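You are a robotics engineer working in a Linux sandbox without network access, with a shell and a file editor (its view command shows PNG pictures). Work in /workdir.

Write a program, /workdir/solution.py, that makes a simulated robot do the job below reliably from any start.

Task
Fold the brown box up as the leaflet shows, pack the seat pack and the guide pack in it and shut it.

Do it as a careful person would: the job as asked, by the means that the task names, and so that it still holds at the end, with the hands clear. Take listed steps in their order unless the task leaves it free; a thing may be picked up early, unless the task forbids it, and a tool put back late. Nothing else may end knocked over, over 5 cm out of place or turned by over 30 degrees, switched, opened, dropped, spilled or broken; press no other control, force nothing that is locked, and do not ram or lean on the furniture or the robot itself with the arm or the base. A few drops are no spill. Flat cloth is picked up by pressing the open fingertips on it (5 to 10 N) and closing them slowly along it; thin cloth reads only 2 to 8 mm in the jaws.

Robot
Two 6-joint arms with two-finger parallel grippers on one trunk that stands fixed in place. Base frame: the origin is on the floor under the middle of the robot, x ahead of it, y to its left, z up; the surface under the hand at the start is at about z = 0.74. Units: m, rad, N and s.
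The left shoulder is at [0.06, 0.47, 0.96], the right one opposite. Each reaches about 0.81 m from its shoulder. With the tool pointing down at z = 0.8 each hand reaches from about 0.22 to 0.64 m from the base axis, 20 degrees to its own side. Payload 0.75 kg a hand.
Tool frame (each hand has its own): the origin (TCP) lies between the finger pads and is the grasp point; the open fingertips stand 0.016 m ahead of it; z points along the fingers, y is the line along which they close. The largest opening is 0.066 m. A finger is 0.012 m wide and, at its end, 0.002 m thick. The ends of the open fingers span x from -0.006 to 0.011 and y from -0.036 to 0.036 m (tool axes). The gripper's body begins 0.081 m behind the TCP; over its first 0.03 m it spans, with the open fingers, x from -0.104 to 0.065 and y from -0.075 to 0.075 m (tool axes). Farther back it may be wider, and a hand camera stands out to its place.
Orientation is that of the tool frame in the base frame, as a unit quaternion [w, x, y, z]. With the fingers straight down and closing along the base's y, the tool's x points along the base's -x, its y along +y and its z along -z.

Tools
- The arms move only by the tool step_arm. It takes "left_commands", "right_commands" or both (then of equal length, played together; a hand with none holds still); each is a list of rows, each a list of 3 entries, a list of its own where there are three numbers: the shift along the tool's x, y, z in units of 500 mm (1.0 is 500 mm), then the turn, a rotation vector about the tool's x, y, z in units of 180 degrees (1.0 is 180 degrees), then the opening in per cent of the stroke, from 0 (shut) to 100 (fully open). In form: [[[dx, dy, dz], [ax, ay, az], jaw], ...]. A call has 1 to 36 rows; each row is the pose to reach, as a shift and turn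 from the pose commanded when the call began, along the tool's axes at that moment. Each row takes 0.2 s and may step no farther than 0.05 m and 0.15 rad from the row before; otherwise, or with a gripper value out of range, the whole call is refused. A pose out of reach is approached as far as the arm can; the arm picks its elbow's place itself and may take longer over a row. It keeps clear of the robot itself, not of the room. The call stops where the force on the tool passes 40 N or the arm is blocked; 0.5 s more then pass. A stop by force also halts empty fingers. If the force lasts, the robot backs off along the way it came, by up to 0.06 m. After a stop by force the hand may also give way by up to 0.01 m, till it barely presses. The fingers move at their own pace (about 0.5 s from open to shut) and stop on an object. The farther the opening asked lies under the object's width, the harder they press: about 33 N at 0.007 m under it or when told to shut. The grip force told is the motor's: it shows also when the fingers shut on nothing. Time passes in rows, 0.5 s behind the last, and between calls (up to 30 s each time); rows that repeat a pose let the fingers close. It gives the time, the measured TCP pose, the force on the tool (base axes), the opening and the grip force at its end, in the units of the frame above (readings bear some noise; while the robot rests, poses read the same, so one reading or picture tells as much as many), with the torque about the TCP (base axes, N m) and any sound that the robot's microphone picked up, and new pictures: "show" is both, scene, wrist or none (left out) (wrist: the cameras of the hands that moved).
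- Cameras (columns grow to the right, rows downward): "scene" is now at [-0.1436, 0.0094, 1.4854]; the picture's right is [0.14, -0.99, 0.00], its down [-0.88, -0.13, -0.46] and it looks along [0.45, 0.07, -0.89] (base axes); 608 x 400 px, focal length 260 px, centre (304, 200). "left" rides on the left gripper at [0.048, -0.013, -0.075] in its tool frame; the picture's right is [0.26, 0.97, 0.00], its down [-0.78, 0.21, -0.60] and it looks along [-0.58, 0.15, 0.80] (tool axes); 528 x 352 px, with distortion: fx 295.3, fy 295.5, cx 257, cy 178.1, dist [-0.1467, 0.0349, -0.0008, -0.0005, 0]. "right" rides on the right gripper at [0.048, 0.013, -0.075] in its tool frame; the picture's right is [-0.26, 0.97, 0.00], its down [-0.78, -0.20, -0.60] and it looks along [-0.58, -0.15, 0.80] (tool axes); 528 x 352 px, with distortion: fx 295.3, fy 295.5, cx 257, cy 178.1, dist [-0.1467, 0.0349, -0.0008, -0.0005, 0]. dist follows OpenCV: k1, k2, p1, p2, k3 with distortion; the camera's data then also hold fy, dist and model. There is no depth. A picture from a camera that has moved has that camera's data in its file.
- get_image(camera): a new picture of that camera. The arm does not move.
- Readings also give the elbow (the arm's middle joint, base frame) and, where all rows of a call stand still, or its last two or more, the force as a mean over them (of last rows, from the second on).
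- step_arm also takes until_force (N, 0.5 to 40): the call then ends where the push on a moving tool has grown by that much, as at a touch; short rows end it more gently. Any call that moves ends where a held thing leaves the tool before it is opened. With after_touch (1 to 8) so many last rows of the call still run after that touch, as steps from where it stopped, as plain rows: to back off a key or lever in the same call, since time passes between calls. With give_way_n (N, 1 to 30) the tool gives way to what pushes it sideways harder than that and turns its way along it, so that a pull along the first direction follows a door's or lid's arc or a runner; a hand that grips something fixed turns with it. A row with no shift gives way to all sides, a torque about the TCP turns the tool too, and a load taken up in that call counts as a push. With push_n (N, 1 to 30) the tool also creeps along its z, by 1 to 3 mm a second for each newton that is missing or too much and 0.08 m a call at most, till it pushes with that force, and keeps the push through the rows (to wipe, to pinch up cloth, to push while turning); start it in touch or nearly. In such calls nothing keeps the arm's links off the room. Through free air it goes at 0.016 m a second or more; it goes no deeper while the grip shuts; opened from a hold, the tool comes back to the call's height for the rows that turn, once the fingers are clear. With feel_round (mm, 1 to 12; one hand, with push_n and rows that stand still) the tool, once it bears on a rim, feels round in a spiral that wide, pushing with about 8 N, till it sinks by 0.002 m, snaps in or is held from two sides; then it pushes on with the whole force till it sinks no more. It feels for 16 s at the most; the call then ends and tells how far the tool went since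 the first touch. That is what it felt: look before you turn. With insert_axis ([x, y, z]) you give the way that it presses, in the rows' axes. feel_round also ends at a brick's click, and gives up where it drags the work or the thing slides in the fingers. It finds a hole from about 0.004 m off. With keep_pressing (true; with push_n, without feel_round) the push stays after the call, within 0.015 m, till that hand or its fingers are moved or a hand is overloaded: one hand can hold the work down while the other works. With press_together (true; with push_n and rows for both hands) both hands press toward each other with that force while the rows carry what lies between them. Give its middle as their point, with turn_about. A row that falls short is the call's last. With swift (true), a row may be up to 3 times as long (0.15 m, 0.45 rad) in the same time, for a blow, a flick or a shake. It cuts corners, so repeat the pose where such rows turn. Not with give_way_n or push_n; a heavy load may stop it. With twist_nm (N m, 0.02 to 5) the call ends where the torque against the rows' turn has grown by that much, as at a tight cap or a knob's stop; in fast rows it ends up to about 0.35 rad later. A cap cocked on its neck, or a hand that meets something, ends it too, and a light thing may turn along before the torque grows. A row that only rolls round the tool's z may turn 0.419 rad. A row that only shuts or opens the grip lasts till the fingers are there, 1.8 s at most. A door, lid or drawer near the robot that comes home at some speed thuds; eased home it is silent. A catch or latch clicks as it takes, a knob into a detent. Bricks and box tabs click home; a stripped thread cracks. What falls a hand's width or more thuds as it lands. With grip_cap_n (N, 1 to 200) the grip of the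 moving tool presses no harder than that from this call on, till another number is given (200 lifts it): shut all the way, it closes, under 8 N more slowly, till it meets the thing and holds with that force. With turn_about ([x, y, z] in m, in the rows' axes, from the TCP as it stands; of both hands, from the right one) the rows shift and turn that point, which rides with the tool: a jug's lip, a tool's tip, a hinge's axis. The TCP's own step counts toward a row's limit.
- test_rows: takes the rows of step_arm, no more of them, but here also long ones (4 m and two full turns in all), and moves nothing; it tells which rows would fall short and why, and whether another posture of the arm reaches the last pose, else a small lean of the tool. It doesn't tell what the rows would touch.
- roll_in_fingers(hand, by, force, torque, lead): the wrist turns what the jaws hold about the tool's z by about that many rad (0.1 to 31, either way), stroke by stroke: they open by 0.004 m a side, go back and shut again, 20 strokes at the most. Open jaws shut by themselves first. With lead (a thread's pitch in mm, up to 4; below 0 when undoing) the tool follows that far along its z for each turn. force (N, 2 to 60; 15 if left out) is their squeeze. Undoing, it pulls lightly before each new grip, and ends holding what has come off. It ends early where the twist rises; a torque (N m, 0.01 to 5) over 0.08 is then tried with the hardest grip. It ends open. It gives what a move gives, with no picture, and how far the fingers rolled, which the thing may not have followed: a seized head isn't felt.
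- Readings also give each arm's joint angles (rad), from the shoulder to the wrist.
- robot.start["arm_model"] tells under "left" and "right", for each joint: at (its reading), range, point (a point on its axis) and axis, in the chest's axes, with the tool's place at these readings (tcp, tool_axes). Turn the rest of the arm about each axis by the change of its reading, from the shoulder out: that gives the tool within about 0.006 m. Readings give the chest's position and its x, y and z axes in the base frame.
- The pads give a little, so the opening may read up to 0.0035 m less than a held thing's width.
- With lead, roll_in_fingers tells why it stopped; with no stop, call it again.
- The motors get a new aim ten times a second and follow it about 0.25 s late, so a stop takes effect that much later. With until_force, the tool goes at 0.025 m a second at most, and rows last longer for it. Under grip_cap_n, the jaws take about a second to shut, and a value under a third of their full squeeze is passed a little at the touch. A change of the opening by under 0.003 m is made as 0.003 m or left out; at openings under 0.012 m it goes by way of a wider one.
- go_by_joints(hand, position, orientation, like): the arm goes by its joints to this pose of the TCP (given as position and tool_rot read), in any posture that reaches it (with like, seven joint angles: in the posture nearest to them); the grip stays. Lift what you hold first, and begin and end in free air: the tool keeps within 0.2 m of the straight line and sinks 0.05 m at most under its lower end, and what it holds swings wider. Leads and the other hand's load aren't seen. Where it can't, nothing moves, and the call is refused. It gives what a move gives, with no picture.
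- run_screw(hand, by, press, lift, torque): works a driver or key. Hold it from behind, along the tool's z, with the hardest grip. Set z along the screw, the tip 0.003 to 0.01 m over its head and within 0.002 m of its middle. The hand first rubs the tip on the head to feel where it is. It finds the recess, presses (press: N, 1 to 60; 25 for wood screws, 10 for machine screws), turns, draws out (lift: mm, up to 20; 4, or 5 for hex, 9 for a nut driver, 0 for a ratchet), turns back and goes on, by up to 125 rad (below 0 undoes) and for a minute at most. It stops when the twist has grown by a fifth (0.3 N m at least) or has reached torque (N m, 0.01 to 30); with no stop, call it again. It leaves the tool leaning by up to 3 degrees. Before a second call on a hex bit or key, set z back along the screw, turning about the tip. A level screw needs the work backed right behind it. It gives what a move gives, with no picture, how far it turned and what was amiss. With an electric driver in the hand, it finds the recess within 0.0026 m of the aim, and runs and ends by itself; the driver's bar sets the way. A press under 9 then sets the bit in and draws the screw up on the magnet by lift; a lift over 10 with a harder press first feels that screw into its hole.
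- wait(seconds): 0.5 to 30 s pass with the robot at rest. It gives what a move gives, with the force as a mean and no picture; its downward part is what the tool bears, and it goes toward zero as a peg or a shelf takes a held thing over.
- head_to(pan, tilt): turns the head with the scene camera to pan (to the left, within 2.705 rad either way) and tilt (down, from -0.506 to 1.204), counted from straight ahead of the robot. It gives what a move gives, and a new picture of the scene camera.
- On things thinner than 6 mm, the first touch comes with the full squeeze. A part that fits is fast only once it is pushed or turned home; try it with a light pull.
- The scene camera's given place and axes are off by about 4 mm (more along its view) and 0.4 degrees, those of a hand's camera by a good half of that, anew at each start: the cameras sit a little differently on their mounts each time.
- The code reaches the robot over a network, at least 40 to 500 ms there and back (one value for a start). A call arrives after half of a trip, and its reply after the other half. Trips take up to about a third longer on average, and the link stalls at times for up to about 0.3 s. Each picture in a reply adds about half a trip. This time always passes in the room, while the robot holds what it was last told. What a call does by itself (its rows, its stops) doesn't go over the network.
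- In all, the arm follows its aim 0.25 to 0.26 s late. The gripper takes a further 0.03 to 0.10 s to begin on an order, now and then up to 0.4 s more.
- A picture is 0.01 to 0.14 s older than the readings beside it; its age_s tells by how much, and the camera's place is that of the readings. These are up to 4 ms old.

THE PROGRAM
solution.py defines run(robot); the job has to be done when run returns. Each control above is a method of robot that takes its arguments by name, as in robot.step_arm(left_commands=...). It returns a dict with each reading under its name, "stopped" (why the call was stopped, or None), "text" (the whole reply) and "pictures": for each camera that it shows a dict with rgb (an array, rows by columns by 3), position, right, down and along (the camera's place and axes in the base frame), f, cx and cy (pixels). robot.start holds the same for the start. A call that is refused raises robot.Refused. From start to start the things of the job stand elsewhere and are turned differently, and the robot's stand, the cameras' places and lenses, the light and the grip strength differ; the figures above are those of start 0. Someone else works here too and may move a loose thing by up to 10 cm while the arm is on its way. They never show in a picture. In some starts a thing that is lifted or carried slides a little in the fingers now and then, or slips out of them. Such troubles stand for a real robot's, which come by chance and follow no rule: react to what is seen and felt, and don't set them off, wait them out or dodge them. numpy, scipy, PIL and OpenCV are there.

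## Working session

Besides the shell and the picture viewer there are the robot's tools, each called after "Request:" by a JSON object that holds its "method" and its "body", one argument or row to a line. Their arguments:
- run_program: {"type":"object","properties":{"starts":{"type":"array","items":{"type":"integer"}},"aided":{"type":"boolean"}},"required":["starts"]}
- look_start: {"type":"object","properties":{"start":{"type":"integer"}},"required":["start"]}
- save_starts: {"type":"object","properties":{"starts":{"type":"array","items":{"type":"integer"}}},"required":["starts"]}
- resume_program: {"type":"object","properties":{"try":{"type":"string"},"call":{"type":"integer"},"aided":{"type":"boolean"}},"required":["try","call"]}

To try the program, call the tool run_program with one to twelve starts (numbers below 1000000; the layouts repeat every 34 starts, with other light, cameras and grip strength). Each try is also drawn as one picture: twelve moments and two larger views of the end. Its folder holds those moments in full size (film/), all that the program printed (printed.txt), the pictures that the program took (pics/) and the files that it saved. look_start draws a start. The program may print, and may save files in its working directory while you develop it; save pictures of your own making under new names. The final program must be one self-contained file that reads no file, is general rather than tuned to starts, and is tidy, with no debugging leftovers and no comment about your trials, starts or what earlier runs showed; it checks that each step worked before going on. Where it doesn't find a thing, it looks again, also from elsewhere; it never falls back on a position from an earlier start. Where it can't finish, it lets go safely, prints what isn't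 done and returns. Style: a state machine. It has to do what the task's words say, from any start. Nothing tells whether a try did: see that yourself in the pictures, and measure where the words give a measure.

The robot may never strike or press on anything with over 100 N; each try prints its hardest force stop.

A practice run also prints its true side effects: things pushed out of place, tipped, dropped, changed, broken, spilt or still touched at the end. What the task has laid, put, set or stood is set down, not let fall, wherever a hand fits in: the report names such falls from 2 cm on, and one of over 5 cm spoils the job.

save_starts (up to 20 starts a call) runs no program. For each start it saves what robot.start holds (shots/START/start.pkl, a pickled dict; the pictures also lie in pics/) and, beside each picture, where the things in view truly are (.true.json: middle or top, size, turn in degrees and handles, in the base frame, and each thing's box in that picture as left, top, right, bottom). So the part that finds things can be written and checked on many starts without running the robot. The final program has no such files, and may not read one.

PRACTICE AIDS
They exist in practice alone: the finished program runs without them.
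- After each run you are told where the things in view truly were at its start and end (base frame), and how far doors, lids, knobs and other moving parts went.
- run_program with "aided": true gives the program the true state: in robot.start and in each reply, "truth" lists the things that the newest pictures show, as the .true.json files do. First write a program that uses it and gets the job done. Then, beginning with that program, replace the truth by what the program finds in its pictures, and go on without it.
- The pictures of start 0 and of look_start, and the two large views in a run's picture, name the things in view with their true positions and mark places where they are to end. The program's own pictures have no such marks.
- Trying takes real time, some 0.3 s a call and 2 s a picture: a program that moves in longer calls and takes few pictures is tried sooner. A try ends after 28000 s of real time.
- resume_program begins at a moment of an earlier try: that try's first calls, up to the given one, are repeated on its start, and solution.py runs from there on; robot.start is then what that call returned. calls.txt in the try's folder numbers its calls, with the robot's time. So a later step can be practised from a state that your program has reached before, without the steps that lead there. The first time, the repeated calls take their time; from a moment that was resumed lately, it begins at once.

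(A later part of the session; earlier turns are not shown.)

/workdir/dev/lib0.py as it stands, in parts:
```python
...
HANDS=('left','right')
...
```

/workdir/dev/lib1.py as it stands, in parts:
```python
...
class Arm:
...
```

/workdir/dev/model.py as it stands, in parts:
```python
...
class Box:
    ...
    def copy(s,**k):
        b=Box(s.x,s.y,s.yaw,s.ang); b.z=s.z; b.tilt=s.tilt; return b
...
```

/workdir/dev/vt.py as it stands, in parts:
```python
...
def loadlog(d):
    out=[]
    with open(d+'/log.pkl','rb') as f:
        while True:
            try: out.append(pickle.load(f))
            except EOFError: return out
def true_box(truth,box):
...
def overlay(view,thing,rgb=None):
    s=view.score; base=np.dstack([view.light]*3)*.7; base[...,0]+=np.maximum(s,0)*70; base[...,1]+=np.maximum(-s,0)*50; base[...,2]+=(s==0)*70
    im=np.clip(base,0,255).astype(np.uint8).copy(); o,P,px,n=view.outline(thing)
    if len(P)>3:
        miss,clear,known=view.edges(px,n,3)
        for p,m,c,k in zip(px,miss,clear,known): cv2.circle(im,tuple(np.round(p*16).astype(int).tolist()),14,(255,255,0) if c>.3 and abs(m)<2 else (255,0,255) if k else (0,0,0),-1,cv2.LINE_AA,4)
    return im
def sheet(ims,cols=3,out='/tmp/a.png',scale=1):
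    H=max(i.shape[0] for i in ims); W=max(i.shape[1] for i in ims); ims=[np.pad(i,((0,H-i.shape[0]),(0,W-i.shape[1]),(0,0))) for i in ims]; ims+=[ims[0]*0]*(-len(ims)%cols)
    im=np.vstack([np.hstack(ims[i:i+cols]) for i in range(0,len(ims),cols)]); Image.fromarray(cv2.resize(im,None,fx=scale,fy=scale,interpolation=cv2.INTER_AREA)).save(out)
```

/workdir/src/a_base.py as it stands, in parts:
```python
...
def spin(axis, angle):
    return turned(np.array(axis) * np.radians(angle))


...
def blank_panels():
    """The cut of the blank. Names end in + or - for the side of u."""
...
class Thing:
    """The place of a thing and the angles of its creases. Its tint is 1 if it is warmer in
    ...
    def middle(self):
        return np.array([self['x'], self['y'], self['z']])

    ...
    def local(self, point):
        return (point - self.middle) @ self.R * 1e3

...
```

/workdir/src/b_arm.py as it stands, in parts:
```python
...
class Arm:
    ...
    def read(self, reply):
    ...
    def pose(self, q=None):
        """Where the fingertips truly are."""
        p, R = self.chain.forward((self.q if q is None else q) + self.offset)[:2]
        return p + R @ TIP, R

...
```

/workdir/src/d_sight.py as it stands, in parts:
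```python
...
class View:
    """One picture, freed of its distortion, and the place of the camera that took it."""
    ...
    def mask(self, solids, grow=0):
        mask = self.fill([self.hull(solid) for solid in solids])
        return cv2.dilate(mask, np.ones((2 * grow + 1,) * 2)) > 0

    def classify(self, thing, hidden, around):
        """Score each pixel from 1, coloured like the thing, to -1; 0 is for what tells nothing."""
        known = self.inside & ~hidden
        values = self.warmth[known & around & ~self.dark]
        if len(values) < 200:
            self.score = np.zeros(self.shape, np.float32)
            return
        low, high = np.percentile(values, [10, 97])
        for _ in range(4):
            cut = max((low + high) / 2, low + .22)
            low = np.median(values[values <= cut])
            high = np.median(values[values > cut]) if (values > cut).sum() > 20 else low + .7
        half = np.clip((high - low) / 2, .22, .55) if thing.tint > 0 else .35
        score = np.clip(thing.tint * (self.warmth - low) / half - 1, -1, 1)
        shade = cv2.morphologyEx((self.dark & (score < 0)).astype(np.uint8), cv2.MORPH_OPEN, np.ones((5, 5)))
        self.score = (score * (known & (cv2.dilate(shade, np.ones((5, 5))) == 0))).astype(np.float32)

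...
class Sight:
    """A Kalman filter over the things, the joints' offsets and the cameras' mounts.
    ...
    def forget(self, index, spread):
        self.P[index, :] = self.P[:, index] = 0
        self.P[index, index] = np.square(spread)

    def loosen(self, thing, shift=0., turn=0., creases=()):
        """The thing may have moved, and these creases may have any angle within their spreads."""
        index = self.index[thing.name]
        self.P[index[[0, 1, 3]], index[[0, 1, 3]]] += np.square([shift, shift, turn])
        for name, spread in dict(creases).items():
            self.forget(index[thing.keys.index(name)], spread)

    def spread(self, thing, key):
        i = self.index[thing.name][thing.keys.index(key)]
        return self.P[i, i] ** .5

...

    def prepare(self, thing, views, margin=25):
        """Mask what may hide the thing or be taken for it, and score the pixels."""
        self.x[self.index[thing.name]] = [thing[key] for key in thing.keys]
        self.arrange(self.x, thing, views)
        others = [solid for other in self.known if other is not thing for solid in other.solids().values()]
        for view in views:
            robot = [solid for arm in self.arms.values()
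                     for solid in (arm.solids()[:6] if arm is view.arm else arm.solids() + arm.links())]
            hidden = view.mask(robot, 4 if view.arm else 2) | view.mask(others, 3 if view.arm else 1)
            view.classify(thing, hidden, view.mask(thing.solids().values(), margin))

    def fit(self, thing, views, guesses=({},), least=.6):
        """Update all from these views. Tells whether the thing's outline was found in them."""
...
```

View /tmp/a.png

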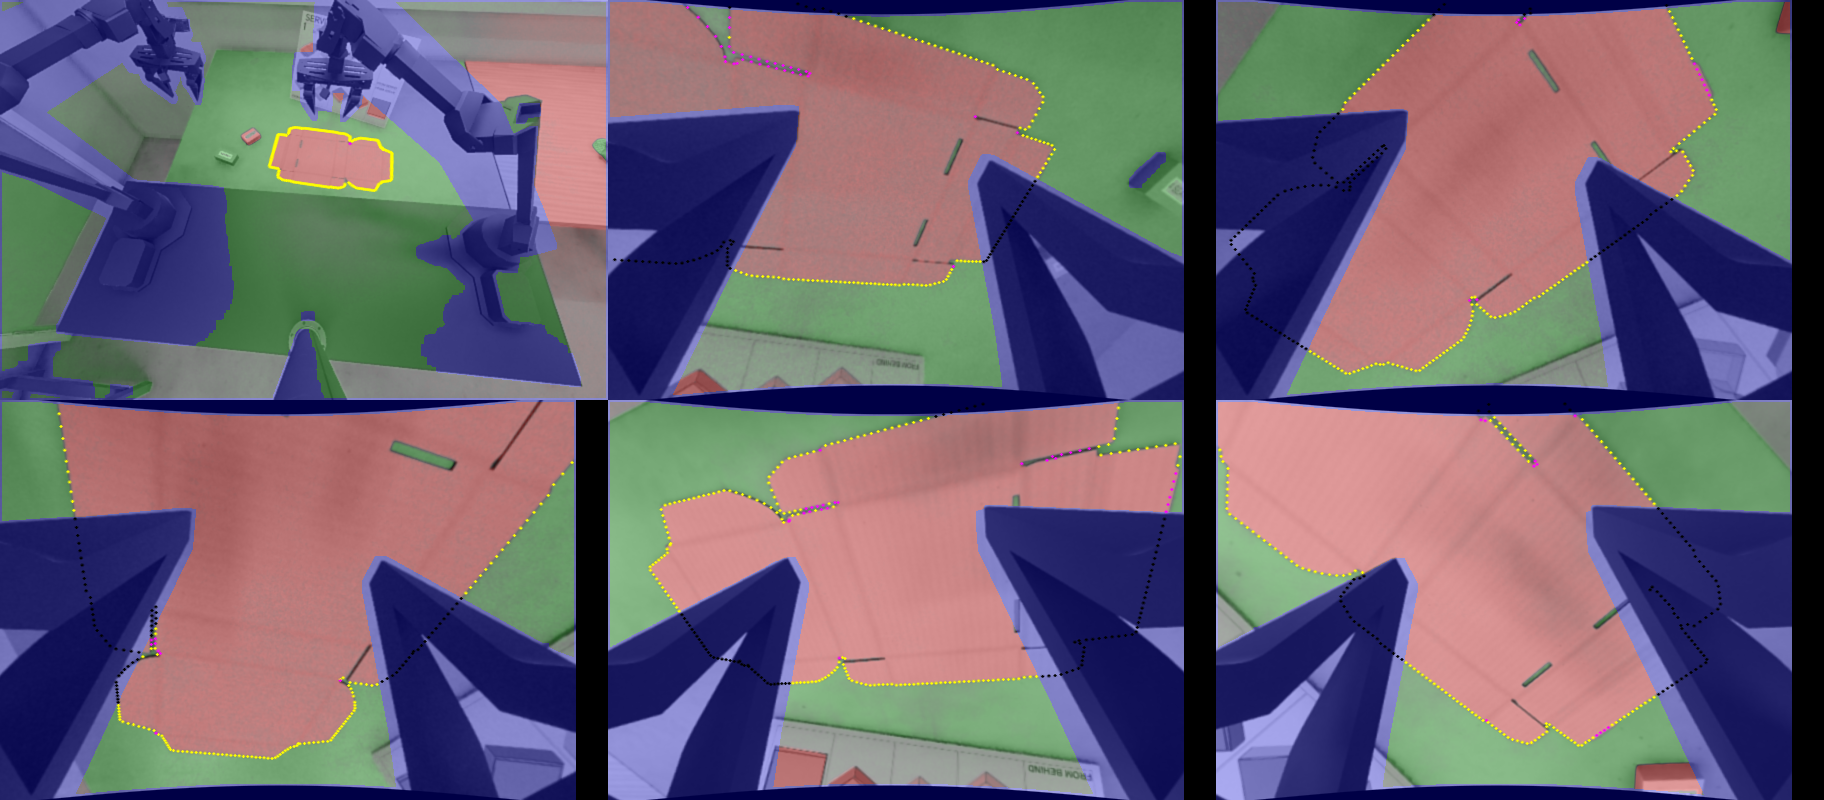

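```bash
cd /workdir; python3 - <<'E'
s=open('src/d_sight.py').read()
a=s.index("    def classify("); b=s.index("        half = np.clip((high - low)")
s=s[:a]+'''    def classify(self, thing, hidden):
        """Score each pixel from 1, coloured like the thing, to -1; 0 is for what tells nothing."""
        known, solids = self.inside & ~hidden, thing.solids().values()
        within, around = self.mask(solids), self.mask(solids, 40 if self.arm else 12)
        inner, outer = (self.warmth[known & ~self.dark & part] for part in (within, around & ~within))
        if len(outer) < 100:
            self.score = np.zeros(self.shape, np.float32)
            return
        low = np.percentile(outer, 30)
        low = np.median(outer[np.abs(outer - low) < .2])
        inner = inner[inner > low + .3]
        high = np.median(inner) if len(inner) > 20 else low + .7
'''+s[b:]
s=s.replace("def prepare(self, thing, views, margin=25):","def prepare(self, thing, views):").replace("view.classify(thing, hidden, view.mask(thing.solids().values(), margin))","view.classify(thing, hidden)")
open('src/d_sight.py','w').write(s)
E
cat > /tmp/t2.py <<'E'
exec(open('/workdir/dev/vt.py').read())
L=loadlog('/workdir/runs/006_start17'); st=L[0][2]
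for fixed in (0,1):
    arms={h:Arm(st,h) for h in HANDS}; box=Thing('box',blank_panels(),1); S=Sight(arms,[box])
    tb=true_box(st['truth'],box); box.state=dict(tb.state); print(tb.middle*1e3,tb['yaw'])
    if fixed: S.forget(S.index['box'][:4],[3e-4,3e-4,1e-4,.1])
    v=View('scene',st['pictures']['scene']); S.fit(box,[v])
    for name,k,r,tag in L:
        if 'left_position' in r:
            for a in arms.values(): a.read(r)
        if name=='get_image':
            h=k['camera']; v=View(h,r['pictures'][h],arms.get(h)); A=arms[h]; p0=A.pose(A.q-A.offset+S.x[S.index['offsets',h]])[0]-box.middle; ok=S.fit(box,[v])
            print(h,ok,'%.2f'%S.last['support'],'dpos',((box.middle-tb.middle)*1e3).round(1),'%.2f'%(box['yaw']-tb['yaw']),'posture',np.degrees(S.x[S.index['posture',h]]),'innov',((A.pose()[0]-box.middle-p0)*1e3).round(1),A.q.round(1))
    for h in HANDS: print(h,np.degrees(S.x[S.index['offsets',h]]),np.degrees(np.sqrt(np.diag(S.P)[S.index['offsets',h]])),S.x[S.index['mount',h]]*1e3)
    print(S.spread(box,'x'),S.spread(box,'y'),S.spread(box,'yaw'))
E
python3 /tmp/t2.py
```

```text
[388.   15.  741.5] -4.89188839046426
left True 0.77 dpos [-0.   2.9  0.1] 0.53 posture [ 0.01  0.    0.   -0.05  0.02 -0.04] innov [ 1.9 -1.9 -0.7] [1.1 0.9 0.6 0.  1.8 1.1]
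left True 0.90 dpos [-0.2  3.7  0.1] 0.56 posture [-0.    0.   -0.    0.06 -0.01  0.07] innov [-1.  -1.2 -0.2] [1.  1.  0.6 0.  1.9 0. ]
left True 0.93 dpos [-0.1  3.8  0. ] 0.54 posture [-0.01 -0.02 -0.   -0.06  0.14  0.07] innov [0.  1.2 0. ] [ 0.9  0.7  1.1 -0.   1.3 -1. ]
left True 0.99 dpos [-0.1  3.6  0. ] 0.54 posture [ 0.   -0.03 -0.03 -0.02  0.01 -0.04] innov [ 0.3 -0.   0.5] [ 0.8  0.7  1.2  0.3  1.2 -0.3]
left True 0.95 dpos [-0.2  3.8  0. ] 0.53 posture [-0.01  0.04  0.04 -0.02 -0.01 -0.12] innov [ 0.3  0.3 -0.5] [ 1.2  0.8  1.1 -0.2  1.3  0.9]
left True 0.94 dpos [-0.4  4.1  0. ] 0.54 posture [-0.02  0.    0.   -0.06  0.05  0.14] innov [ 0.5  0.3 -0.1] [ 0.9  0.7  1.2  0.   1.1 -1.8]
left True 0.94 dpos [-0.4  4.1  0. ] 0.53 posture [-0.01  0.01  0.01 -0.06 -0.01 -0.04] innov [ 0.2  0.1 -0.1] [ 0.9  0.7  1.3  0.   1.1 -0.6]
right True 0.84 dpos [1.  5.2 0.1] 0.65 posture [ 0.    0.   -0.    0.03 -0.05  0.05] innov [-2.4  6.  -0.4] [1.1 1.  0.6 0.  1.8 1.1]
right True 0.94 dpos [0.6 4.9 0.1] 0.62 posture [-0.01 -0.02 -0.03  0.15 -0.04  0.02] innov [-0.8  1.7  0.5] [1.  0.9 0.7 0.  1.8 0. ]
right True 0.94 dpos [0.9 5.  0.1] 0.67 posture [ 0.03  0.02  0.03  0.08  0.03 -0.02] innov [-1.8  0.1 -0.2] [ 0.9  0.6  1.3  0.   1.2 -1.1]
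right True 0.98 dpos [0.8 5.1 0.1] 0.55 posture [ 0.02  0.   -0.03 -0.01  0.06 -0.21] innov [0.2 0.4 0.9] [ 0.8  0.6  1.4  0.3  1.2 -0.4]
right True 0.98 dpos [0.7 5.  0.1] 0.52 posture [-0.    0.   -0.02  0.03 -0.09 -0.09] innov [0.3 0.5 0.3] [ 1.1  0.7  1.3 -0.2  1.2  0.9]
right True 0.87 dpos [0.9 5.2 0.1] 0.53 posture [ 0.   -0.    0.03  0.    0.1  -0.01] innov [-0.6 -0.7 -0.4] [ 0.8  0.6  1.3  0.   1.  -1.8]
right True 0.96 dpos [0.9 5.2 0.1] 0.53 posture [ 0.   -0.01 -0.    0.02  0.03 -0.05] innov [-0.1  0.   0. ] [ 0.9  0.6  1.5  0.   1.  -0.7]
left [ 0.3   0.07  0.08 -1.94  0.61 -2.13] [0.17 0.36 0.53 0.2  0.32 0.48] [-0.59  0.53 -0.47 -0.2  -1.49 -0.76]
right [ 0.13  0.01 -0.34  1.25 -1.08  3.03] [0.19 0.34 0.47 0.2  0.3  0.48] [-0.01  0.39  2.01  0.1   2.26  2.1 ]
0.0017901146674814705 0.0014037101074338614 0.3547698669963938
[388.   15.  741.5] -4.89188839046426
left True 0.77 dpos [-0.  0.  0.] 0.01 posture [ 0.01  0.   -0.   -0.05  0.01 -0.04] innov [ 1.2  2.1 -0.9] [1.1 0.9 0.6 0.  1.8 1.1]
left True 0.90 dpos [-0.  0.  0.] 0.01 posture [-0.    0.01  0.    0.   -0.04  0.04] innov [-1.  -1.  -0.9] [1.  1.  0.6 0.  1.9 0. ]
left True 0.93 dpos [-0.   0.1  0. ] 0.01 posture [-0.02  0.    0.   -0.07  0.14  0.13] innov [ 0.3  0.4 -0.2] [ 0.9  0.7  1.1 -0.   1.3 -1. ]
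left True 0.97 dpos [-0.   0.1  0. ] 0.01 posture [ 0.01 -0.02 -0.01  0.02  0.06 -0.03] innov [-0.2  0.1  0.3] [ 0.8  0.7  1.2  0.3  1.2 -0.3]
left True 0.95 dpos [-0.   0.1  0. ] 0.01 posture [-0.01  0.05  0.04  0.02 -0.02 -0.15] innov [ 0.3  0.3 -0.6] [ 1.2  0.8  1.1 -0.2  1.3  0.9]
left True 0.95 dpos [-0.   0.1  0. ] 0.01 posture [-0.03  0.01 -0.01 -0.04  0.02  0.22] innov [ 0.9  0.1 -0.1] [ 0.9  0.7  1.2  0.   1.1 -1.8]
left True 0.95 dpos [-0.1  0.1  0. ] 0.01 posture [-0.02  0.02  0.02 -0.02  0.01 -0.03] innov [ 0.1  0.3 -0.3] [ 0.9  0.7  1.3  0.   1.1 -0.6]
right True 0.87 dpos [-0.   0.1  0. ] 0.01 posture [-0.   -0.    0.    0.03 -0.05  0.06] innov [-0.7  6.   0.1] [1.1 1.  0.6 0.  1.8 1.1]
right True 0.94 dpos [-0.   0.1  0. ] 0.01 posture [ 0.01 -0.03 -0.03  0.25  0.02  0.05] innov [-1.7  0.8  1.4] [1.  0.9 0.7 0.  1.8 0. ]
right True 0.94 dpos [0.  0.2 0. ] 0.02 posture [ 0.04 -0.02  0.02  0.12  0.08 -0.1 ] innov [-2.6 -1.2  0.1] [ 0.9  0.6  1.3  0.   1.2 -1.1]
right True 0.97 dpos [0.  0.2 0. ] 0.01 posture [ 0.02 -0.03 -0.07 -0.07  0.01 -0.25] innov [0.8 0.6 1.4] [ 0.8  0.6  1.4  0.3  1.2 -0.4]
right True 0.97 dpos [0.  0.2 0. ] 0.01 posture [ 0.01 -0.02 -0.04 -0.02 -0.09 -0.06] innov [0.4 0.9 0.5] [ 1.1  0.7  1.3 -0.2  1.2  0.9]
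right True 0.87 dpos [0.  0.2 0. ] 0.02 posture [ 0.02 -0.01  0.03 -0.01  0.13 -0.12] innov [-1.1 -0.8 -0.3] [ 0.8  0.6  1.3  0.   1.  -1.8]
right True 0.98 dpos [0.  0.2 0. ] 0.02 posture [ 0.02 -0.03 -0.03  0.01  0.02 -0.06] innov [-0.2  0.2  0.4] [ 0.9  0.6  1.5  0.   1.  -0.7]
left [ 0.63  0.6  -0.78 -1.93  0.79 -2.34] [0.08 0.25 0.35 0.2  0.31 0.31] [-0.64  1.59 -0.51  0.61 -1.4  -0.66]
right [-0.05 -0.69  0.77  1.28 -1.32  3.33] [0.08 0.23 0.3  0.2  0.28 0.32] [-0.61 -1.15  2.22 -0.94  3.06  2.84]
0.0002959553593155652 0.0002932731418647853 0.09604376731468788
```

```bash
cd /workdir; cat > /tmp/t3.py <<'E'
exec(open('/workdir/dev/vt.py').read())
L=loadlog('/workdir/runs/006_start17'); st=L[0][2]
arms={h:Arm(st,h) for h in HANDS}; box=Thing('box',blank_panels(),1); S=Sight(arms,[box])
tb=true_box(st['truth'],box); box.state=dict(tb.state); S.forget(S.index['box'][2],float(sys.argv[1]))
v=View('scene',st['pictures']['scene']); S.fit(box,[v])
for name,k,r,tag in L:
    if 'left_position' in r:
        for a in arms.values(): a.read(r)
    if name=='get_image': h=k['camera']; S.fit(box,[View(h,r['pictures'][h],arms.get(h))])
for h in HANDS: print(h,np.degrees(S.x[S.index['offsets',h]]),S.x[S.index['mount',h]]*1e3)
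print('z',box['z'],S.spread(box,'z')); c0=box.middle.copy(); t0=tb.middle.copy(); dy=box['yaw']-tb['yaw']
x0,P0=S.x.copy(),S.P.copy(); ims=[]
for run in sys.argv[2:]:
  L=loadlog('/workdir/runs/'+run); n=0
  for name,k,r,tag in L:
    if 'left_position' in r:
        for a in arms.values(): a.read(r)
    tb=true_box(r.get('truth',[]),tb)
    for h in r.get('pictures',{}):
        if name=='start' and 0: continue
        S.x,S.P=x0.copy(),P0.copy()
        for hh,A in arms.items(): A.offset=S.x[S.index['offsets',hh]]
        m=c0+spin(Z,dy)@(tb.middle-t0); e=tb.but(dict(x=m[0],y=m[1],z=m[2],yaw=tb['yaw']+dy)); box.state=dict(e.state)
        S.loosen(box,.004,1.5,{k:2 for k in box.keys[4:]}); v=View(h,r['pictures'][h],arms.get(h)); p0=e.local(v.arm.pose()[0]) if v.arm else FREE
        ok=S.fit(box,[v],least=0); p1=box.local(v.arm.pose()[0]) if v.arm else -e.local(box.middle)
        print(run[:3],tag[:8],h,'%.2f'%S.last['support'],S.last['count'],'tip',p0.round(1),'corr',(p1-p0).round(1),'yaw %.1f'%(box['yaw']-e['yaw']),'post',np.degrees(S.x[S.index['posture',h]]) if v.arm else '',' '.join('%s %.0f/%.0f'%(k,box[k],e[k]) for k in box.keys[4:] if abs(box[k]-e[k])>1.5))
        ims.append(overlay(v,box))
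sheet(ims[::max(1,len(ims)//9)][:9],3)
E
python3 /tmp/t3.py .005 053_start17 | cut -c1-230
```

```text
left [ 0.31 -0.09  0.03 -1.93  0.81 -2.15] [-0.61  0.88 -0.89 -0.1  -1.53 -0.78]
right [ 0.14 -0.14 -0.4   1.24 -0.88  3.07] [0.07 0.83 1.45 0.28 2.28 2.1 ]
z 0.7439663661058014 0.0026418334800549868
053  scene 0.77 178 tip [0. 0. 0.] corr [-1.8  0.1 -0.2] yaw 0.4 post  front 88/90 back ear- 89/90
053  left 0.21 33 tip [-1.7 68.7 43.8] corr [ 1.4 -0.3 -0.1] yaw -0.1 post [-0.01  0.   -0.   -0.03 -0.05 -0.02] 
053 lid left 0.19 42 tip [-1.7 68.7 43.8] corr [ 1.1 -0.1 -0.1] yaw -0.2 post [-0.01  0.   -0.01 -0.05 -0.07 -0.05] 
053 lid left 0.31 35 tip [-1.7 68.7 43.9] corr [ 1.7  0.  -0.1] yaw 0.1 post [-0.01  0.   -0.   -0.01 -0.04 -0.01] 
053 unload left 0.28 39 tip [-2.5 68.8 44.8] corr [ 0.9  0.2 -0.2] yaw 0.1 post [-0.    0.    0.   -0.02 -0.02 -0.01] 
053 push left 0.35 34 tip [-2.2 66.4 47.7] corr [ 1.   0.8 -0.5] yaw 0.0 post [-0.01  0.01  0.01 -0.03 -0.02  0.  ] 
053 push left 0.36 36 tip [-2.4 63.3 47.2] corr [1.5 0.9 0. ] yaw 0.0 post [-0.01 -0.01 -0.01 -0.   -0.03 -0.  ] 
053 push left 0.34 38 tip [-1.9 63.2 47.3] corr [1.1 0.9 0. ] yaw -0.0 post [-0.01 -0.01 -0.01 -0.   -0.03  0.  ] 
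053 push scene 0.83 163 tip [0. 0. 0.] corr [-1.2  1.1 -0.1] yaw 0.0 post  front 89/91 back ear- 88/90
053 lid 73 left 0.27 37 tip [-2.1 62.9 47.4] corr [ 1.   1.5 -0.1] yaw -0.1 post [-0.01 -0.   -0.   -0.01 -0.03  0.01] 
053 lid 73 scene 0.83 159 tip [0. 0. 0.] corr [-1.3  0.9 -0.2] yaw 0.0 post  front 89/91
053 lid 76 left 0.35 43 tip [-2.  63.2 47.4] corr [ 1.2  1.  -0.1] yaw -0.0 post [-0.01 -0.   -0.   -0.01 -0.03 -0.  ] 
053 lid 76 scene 0.80 157 tip [0. 0. 0.] corr [-3.  -0.7 -0.1] yaw -0.0 post  front 88/90
053 lid 79 left 0.54 39 tip [-0.7 64.2 48.3] corr [ 1.1  2.4 -0.2] yaw -0.2 post [-0.01 -0.01 -0.01 -0.01 -0.04  0.  ] 
053 backstop left 0.09 45 tip [-2.  80.7 28.7] corr [0. 0. 0.] yaw -0.0 post [-0. -0. -0. -0. -0. -0.] 
053 backstop scene 0.84 173 tip [0. 0. 0.] corr [-1.2  0.8 -0.1] yaw -0.1 post  front 88/90 back ear- 88/90
053 lid 83 left 0.10 51 tip [-1.9 80.2 28.7] corr [-0.3  1.8 -0.8] yaw -0.2 post [-0.01  0.01  0.03 -0.03 -0.    0.02] 
053 lid 83 scene 0.83 174 tip [0. 0. 0.] corr [-1.2  0.9 -0.1] yaw -0.0 post  front 88/90 back ear- 88/90
053 lid 87 left 0.02 87 tip [-1.7 79.9 28.9] corr [-0.3  2.1 -1. ] yaw -0.2 post [-0.01  0.02  0.03 -0.04 -0.    0.02] 
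053 lid 87 scene 0.85 185 tip [0. 0. 0.] corr [-0.7  1.1 -0.1] yaw 0.2 post  front 88/90 back 92/90 lid 92/89 back ear- 88/90 wing- 85/87
053 lid 90 left 0.09 85 tip [-1.7 79.6 28.9] corr [-0.   2.4 -0.8] yaw -0.3 post [-0.01  0.01  0.02 -0.01 -0.02  0.02] 
053 lid 90 scene 0.85 187 tip [0. 0. 0.] corr [-0.6  1.1 -0.1] yaw 0.1 post  front 88/90 back 92/91 lid 93/90 back ear- 88/90 wing- 85/87
053 lid 92 left 0.13 83 tip [-1.6 79.5 29. ] corr [ 0.3  2.6 -0.7] yaw -0.2 post [-0.01  0.01  0.01 -0.02 -0.03  0.01] 
053 lid 92 scene 0.86 191 tip [0. 0. 0.] corr [-0.7  0.9 -0.3] yaw 0.1 post  front 88/90 top 77/74 inner 108/105 lid 94/92 back ear- 88/90 wing- 86/87
053 lid 94 left 0.03 78 tip [-2.2 78.4 29.1] corr [-0.3  1.5 -1. ] yaw -0.1 post [-0.    0.02  0.03 -0.06 -0.01  0.01] 
053 lid 94 scene 0.87 198 tip [0. 0. 0.] corr [-1.   1.3 -0.2] yaw -0.3 post  front 88/90 lid 94/92 back ear- 88/90 wing- 85/87
053 off left 0.04 105 tip [-1.  78.7 29.1] corr [-0.1  2.  -0.7] yaw -0.2 post [-0.01  0.01  0.02 -0.03 -0.01  0.01] 
053 off scene 0.87 199 tip [0. 0. 0.] corr [-0.9  1.3 -0.2] yaw -0.3 post  front 88/90 lid 94/92 back ear- 88/90 wing- 85/87
```

View /tmp/a.png

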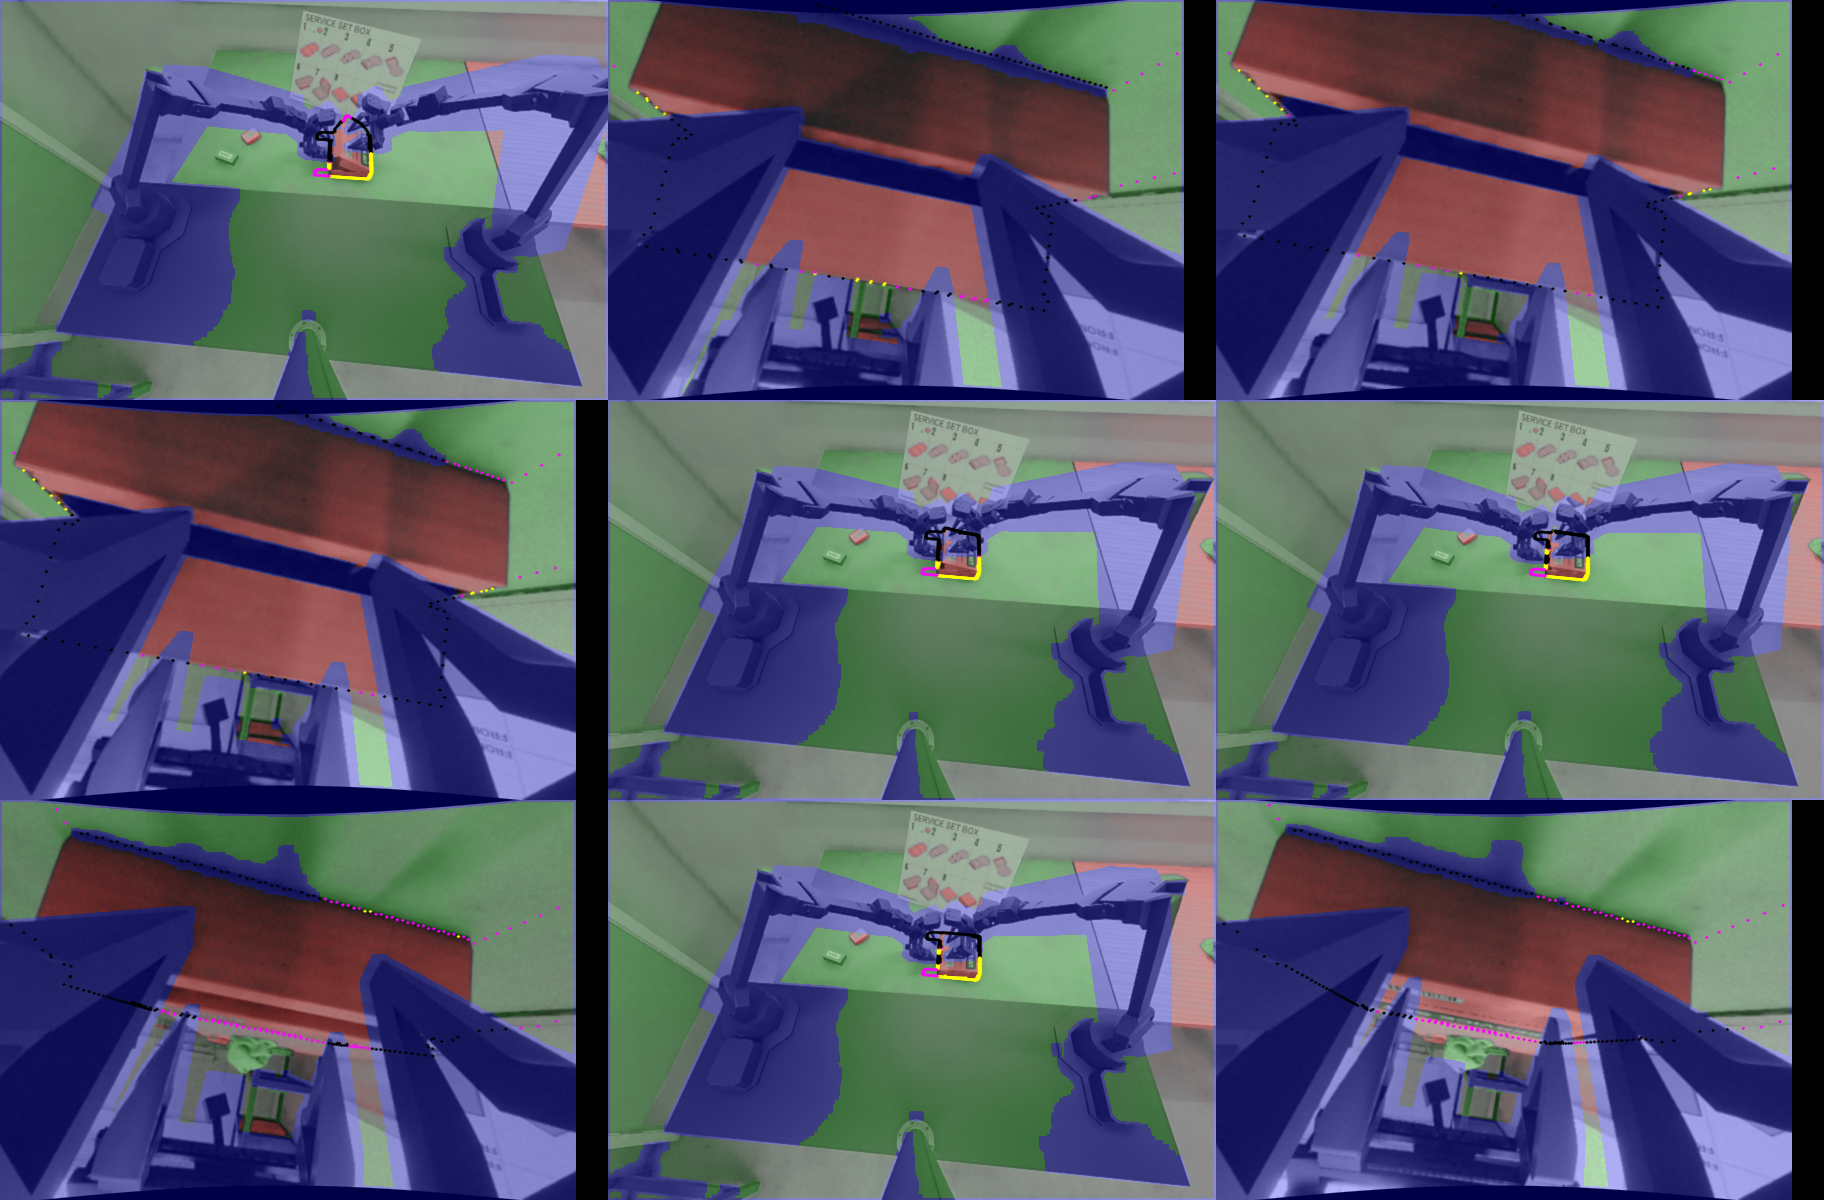

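```bash
cd /workdir; grep -v "  th\|closed\|down d" runs/028_start17/out.txt | cut -c1-200; grep -v "^.* [fb]ear. [0-9]" runs/033_start17/out.txt | cut -c1-200; cat runs/045_start17/out.txt runs/046_start17/out.txt runs/048_start17/out.txt | cut -c1-220; cat runs/035_start17/out.txt | head -8 | cut -c1-200
```

```text
7 drag  r[2.4 -8.8 2.3] F[0 0 -10] |7| box 413 -102 -0.7 
14 side+ d 20 th 36 w 55.9 a 56  r[77.1 -24.8 13.4] F[2 4 -6] w41.1 g0 |19| box 410 -99 -1.7 
15   released  r[89.5 -22.6 71.9] F[-2 -2 3] |9| box 411 -99 -1.7 
20 side+ d 20 th 36 w 52.5 a 67  r[84.6 -22. 17.4] F[-3 2 -4] w52.3 g6 |21| box 407 -99 -2.6 
21   released  r[92.7 -18.6 72.5] F[-2 -2 3] |8| box 406 -99 -2.5 side+ 29
27 side+ d 25 th 36 w 26.4 a 115  r[66.9 -22.8 9.4] F[-3 0 -6] w24.3 g0 |18| box 407 -99 -2.8 
28   released  r[85.9 -18.4 71.5] F[-3 -3 2] |8| box 403 -99 -2.8 side+ 60
35 side+ d 40 th 36 w 25.8 a 141  r[53.1 -24.2 9.1] F[-2 0 -9] w23.7 g3 |15| box 402 -99 -3.0 side+ 144 fear+ -22 bear+ -22
36   released  r[72.3 -21.3 73.1] F[1 1 0] |9| box 400 -99 -3.0 side+ 86 fear+ -9 bear+ -9
41 side- d 20 th 36 w 55.9 a 56  r[-83.3 -18. 14.2] F[2 -2 3] w40.2 g0 |22| box 404 -105 -1.7 
42   released  r[-95.5 -16.3 73.3] F[-1 -1 2] |8| box 407 -103 -2.1 
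47 side- d 20 th 36 w 54.5 a 60  r[-87.3 -18.6 17.3] F[6 0 2] w51.2 g4 |28| box 414 -107 -1.1 
48   released  r[-96.4 -16.9 72.9] F[0 -1 4] |8| box 416 -106 -1.3 side- 22
54 side- d 22 th 36 w 24.5 a 115  r[-93.9 -19.2 13.3] F[7 2 -4] w33.6 g11 |35| box 436 -106 -1.1 
55   released  r[-108.5 -19.8 72.6] F[0 -1 4] |9| box 437 -106 -1.1 side- 36
60 side- d 27 th 36 w 28.0 a 116  r[-66.3 -18. 10.4] F[5 -1 3] w25.3 g0 |31| box 434 -107 -0.7 
61   released  r[-84.4 -19.4 72.7] F[1 0 3] |7| box 440 -107 -1.3 side- 57
68 side- d 38 th 36 w 24.6 a 141  r[-55.1 -17.7 9.7] F[4 0 -2] w22.4 g2 |20| box 440 -107 -0.6 fear- -9 bear- -9
69   released  r[-74.7 -17.5 75.3] F[-1 -3 5] |12| box 445 -108 -1.1 side- 83 fear- -1 bear- -1
86 held  l[-1.1 149.8 1.3] F[0 0 -9] |17| box 385 -185 4.5 side+ 85 fear+ -9 bear+ -9 side- 82 fear- -1 bear- -1
96 gripped fear- -1  r[-84.3 100.2 26.8] F[1 0 -5] w1.9 g29 |7| box 383 -185 3.7 
112 gripped bear- -1  r[-85.9 -100. 27.8] F[3 2 -19] w1.9 g29 |7| box 382 -184 3.9 front -0 bear- -0
138 held  r[-21.9 -13.5 3.4] F[0 0 -13] |21| box 388 -48 1.3 front 14 top 1 inner 1 side+ 84 fear+ 87 bear+ 87 side- 82 fear- 86 bear- 88
140 at edge  l[-28.3 166.3 6.6] F[-1 -2 -5] w15.8 g0 |15| box 388 -48 1.5 
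   want [130.4  56.3] [ 1. -3.] 145  roll 52 9 7  l[-30.2 131.2 56.9] F[-2 -2 -2] w33.0 g0 |8| box 388 -49 1.3 front 50 top 8 inner 7
   want [102.   65.1] [ 0. -1.] 148  roll 76 8 7  l[-30.4 104.2 63.1] F[1 -5 -4] w41.4 g0 |14| box 388 -49 1.5 front 73 top 8 inner 7
   want [79.9 64.8] [1. 0.] 150  roll 89 12 9  l[-30.3 81.4 64.1] F[1 -4 -3] w41.4 g0 |16| box 388 -49 1.5 front 89 top 7 inner 6 fear+ 90
   want [61.6 55.2] [-1.  2.] 152  roll 90 38 12  l[-29.3 63.8 54.8] F[0 -5 -5] w41.4 g0 |18| box 388 -49 1.5 front 92 top 27 inner 12 fear+ 108
   want [54.7 40.4] 153  curl 40 48  l[-29.8 53.3 40.1] F[1 -8 -6] w44.6 g1 |15| box 388 -49 1.5 front 92 top 56 inner 12 fear+ 109
   want [56.2 34.7] 154  curl 30 39  l[-29.9 53.4 37.1] F[-1 -4 -13] w38.6 g5 |20| box 388 -49 1.5 front 92 top 60 inner 24 fear+ 106
   want [59.3 31.9] 155  curl 19 30  l[-29.3 56.2 37.8] F[0 -5 -7] w29.8 g8 |22| box 388 -50 1.5 front 92 top 50 inner 49 fear+ 102
   want [64.3 29.4] 156  curl 9 18  l[-29.6 62.1 34.7] F[-3 -1 6] w16.6 g10 |29| box 388 -50 1.3 front 91 top 49 inner 90 side+ 85 fear+ 93 side- 85
   want [67.7 28.8] 157  curl 2 11  l[-30. 63.6 34.5] F[-2 0 1] w12.6 g19 |20| box 388 -50 1.3 front 91 top 51 inner 104 fear+ 92
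   want [68.6 28.7] 158  curl -1 9  l[-30. 66.2 33.5] F[-2 3 0] w8.2 g22 |15| box 388 -50 1.3 front 91 top 55 inner 121 side+ 87 fear+ 90 side- 87
163 above  r[53.7 64.8 50.2] F[1 1 -1] |7| box 387 -54 1.5 tilt1 front 91 top 54 inner 121
164 press 0  l[-30.4 66.3 33.9] F[-1 0 5] w8.2 g21 |7| r[55.9 67.1 47.3] F[1 1 0] |28| box 387 -54 1.7 tilt2 front 91 top 54 inner 121
165 press 8  l[-30.1 66.2 34.1] F[-1 0 5] w8.2 g21 |8| r[55.9 66.8 47.3] F[-1 -1 -6] |20| box 387 -54 1.9 tilt2 front 91 top 55 inner 121
166 press 15  l[-30.3 65.9 33.6] F[-1 0 5] w8.2 g21 |9| r[55.6 63.9 46.2] F[1 0 -7] |13| box 387 -55 1.7 tilt2 front 91 top 55 inner 121
167 press 20  l[-30.1 65.9 33.6] F[-1 0 5] w8.2 g21 |12| r[55.8 63.6 46.1] F[-1 -2 -10] |34| box 387 -55 1.7 tilt2 front 91 top 56 inner 121
168 cap 8  l[-30. 66.2 33.5] F[-1 3 1] w8.2 g21 |6| r[56.2 63.1 45.5] F[-1 -3 -9] |27| box 385 -53 0.7 front 91 top 58 inner 120
169 cap 5  l[-29.6 66.3 33.3] F[1 3 -3] w8.0 g21 |5| r[56.5 63. 45.3] F[-1 -3 -9] |21| box 385 -53 0.5 front 91 top 60 inner 120
170 open  l[-29.7 67.5 31.7] F[1 2 1] w20.3 g1 |6| r[56.5 62.3 44.7] F[-1 -3 -8] |20| box 385 -53 0.4 front 91 top 66 inner 96
173 off  l[-41.3 66.6 76.3] F[-2 3 3] w33.3 g0 |20| box 375 -50 2.6 front 52 top 34 inner 72 side+ 86 fear+ 88 side- 83
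175 end  l[-0.4 300.3 181.4] F[-1 0 6] w33.3 g0 |7| r[-22.6 -199.1 179.8] F[-2 -1 -1] |16| box 375 -50 2.6 
   want [68.1 28.8] 157  curl 0 10  l[-30.3 63.8 34.5] F[-1 0 -1] w12.2 g17 |22| box 388 -50 1.1 front 91 top 49 inner 107 side+ 86 fear+ 91 bear+ 87 side- 86 fear- 91 bear- 88
158 shut  l[-30.2 64.1 34.7] F[-2 0 4] w11.8 g11 |7| box 388 -50 1.1 front 91 top 49 inner 110
162 above  r[54.1 66.1 55.7] F[0 1 0] |8| box 387 -54 0.9 front 90 top 49 inner 121 fear+ 90 fear- 90
163 press 0  l[-29.9 65.6 34.3] F[-2 2 3] w9.8 g10 |10| r[56. 67. 46.9] F[1 0 2] |22| box 387 -54 1.1 tilt1 front 90 top 49 inner 122
164 press 8  l[-30.1 65.6 34.7] F[-2 2 3] w9.6 g10 |9| r[55.5 66.4 47.3] F[0 -1 -6] |13| box 387 -55 1.1 tilt1 front 90 top 49 inner 122
165 press 15  l[-30.1 66.1 34.4] F[-1 1 4] w9.0 g11 |12| r[55.6 65.6 47. ] F[0 -1 -9] |14| box 386 -54 0.9 tilt1 front 91 top 49 inner 121 side+ 87 side- 87
166 press 20  l[-30.4 65.9 34.4] F[-2 2 6] w8.6 g12 |12| r[55.5 65. 46.5] F[0 -2 -11] |30| box 386 -55 1.3 tilt1 front 91 top 49 inner 120
167 cap 10  l[-29.9 66. 34.4] F[-2 2 6] w8.5 g11 |6| r[56. 64.6 46.4] F[-1 -2 -11] |29| box 386 -55 1.5 tilt1 front 91 top 49 inner 119
168 cap 8  l[-29.8 66.1 34.4] F[-2 2 6] w8.6 g8 |6| r[56.2 64.8 46.3] F[-1 -2 -11] |27| box 386 -55 1.3 tilt1 front 91 top 49 inner 119
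169 cap 6  l[-29.9 66. 34.4] F[-2 2 6] w9.0 g6 |7| r[56. 64.4 45.9] F[-1 -2 -10] |25| box 386 -55 1.3 tilt1 front 91 top 49 inner 114
170 cap 4  l[-30.3 65.8 35.2] F[-1 1 4] w9.8 g4 |10| r[55.5 63.9 46.2] F[-1 -2 -9] |25| box 385 -55 0.7 tilt1 front 91 top 49 inner 107
171 open  l[-28.3 64.8 38.7] F[0 0 2] w19.7 g0 |8| r[55.8 63.8 45. ] F[-1 -2 -9] |21| box 385 -55 0.6 front 91 top 49 inner 74
174 off  l[-45.8 70.5 76.4] F[-3 3 5] w33.3 g0 |20| box 380 -57 2.5 front 52 top 49 inner 72 side+ 86 fear+ 88 side- 83 fear- 86
176 end  l[-6.1 306. 182.1] F[-1 1 6] w33.3 g0 |6| r[-27.4 -192.1 180.9] F[-1 -1 -3] |16| box 380 -57 2.5 
165 F down  l[-30.6 66. 23.9] F[-1 0 -1] w9.8 g5 |19| box 386 -54 1.9 front 90 top 55 inner 120 side+ 87 fear+ 90 bear+ 87 side- 87 fear- 90 bear- 88
166 press 0  l[-30.9 65.9 23.9] F[-1 0 -1] w9.8 g6 |19| r[57.3 64.4 46.3] F[1 3 -3] |7| box 386 -53 1.9 front 90 top 55 inner 120
167 press 12  l[-30.8 66.1 23.9] F[-1 1 0] w9.8 g6 |17| r[57.3 63.6 45.3] F[-1 1 -7] |14| box 385 -53 1.9 front 90 top 56 inner 120
168 press 18  l[-30.8 66.2 23.8] F[-1 1 0] w9.6 g5 |15| r[57.2 63.7 45.1] F[-1 2 -12] |27| box 385 -53 1.7 front 90 top 56 inner 120
169 press 25  l[-30.7 66. 24.1] F[-1 1 0] w9.4 g5 |13| r[57.3 62.7 44.9] F[-2 2 -16] |31| box 385 -53 1.7 tilt1 front 90 top 66 inner 112
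170 cap 5  l[-30.8 66.4 22.6] F[0 0 -2] w9.4 g5 |6| r[57.1 61.8 43.4] F[-3 1 -15] |27| box 384 -53 1.5 tilt1 front 90 top 80 inner 100 side+ 89 side- 89 heard: click, click
171 cap 3  l[-32.5 66.6 21.3] F[0 0 -2] w9.8 g4 |4| r[56.9 62. 43.3] F[-3 1 -15] |25| box 383 -53 1.1 tilt1 front 90 top 81 inner 99
172 cap 5  l[-33.3 66.7 20. ] F[0 0 -3] w9.8 g3 |5| r[57.2 61.7 42.7] F[-3 1 -14] |23| box 383 -52 1.1 tilt1 front 90 top 82 inner 99
173 cap 8  l[-33.7 66.4 19.6] F[-1 1 -4] w9.4 g8 |5| r[56.9 61.6 42.5] F[-3 1 -14] |23| box 382 -52 0.9 tilt1 front 90 top 82 inner 98
130 gripped side-  l[-85.1 38.3 14. ] F[1 0 -4] w1.9 g29 |6| box 386 -52 -0.6 side+ 84 fear+ 87 bear+ 87 side- 83 fear- 87 bear- 88
131 tipped  l[-85.8 38.1 13.7] F[1 -1 4] w2.2 g29 |7| box 384 -23 -2.5 tilt40 front 31 top 5 inner 4 back -13 lid -10
134 back  l[-95.8 36.6 68.1] F[0 -1 2] w23.0 g0 |9| box 388 -49 1.5 front 14 top 1 inner 1 back -0 lid 0
138 held  r[-0.3 -12.7 3.7] F[0 0 -11] |15| box 388 -49 1.5 
140 at edge  l[0.7 166.2 4.4] F[-1 -1 -4] w17.9 g0 |13| box 388 -49 1.5 
141  roll 52 16  l[0.2 130. 57.3] F[-2 -1 2] w33.3 g0 |10| box 388 -50 1.3 front 51 top 9 inner 7
142  roll 70 28  l[0.1 101.8 63.2] F[1 -4 -5] w42.9 g0 |15| box 388 -50 1.3 front 76 top 7 inner 6
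143  roll 84 44  l[-0.4 75.5 63.9] F[1 -6 -5] w42.7 g0 |17| box 388 -50 1.3 front 91 top 11 inner 9 fear+ 91 fear- 91
```

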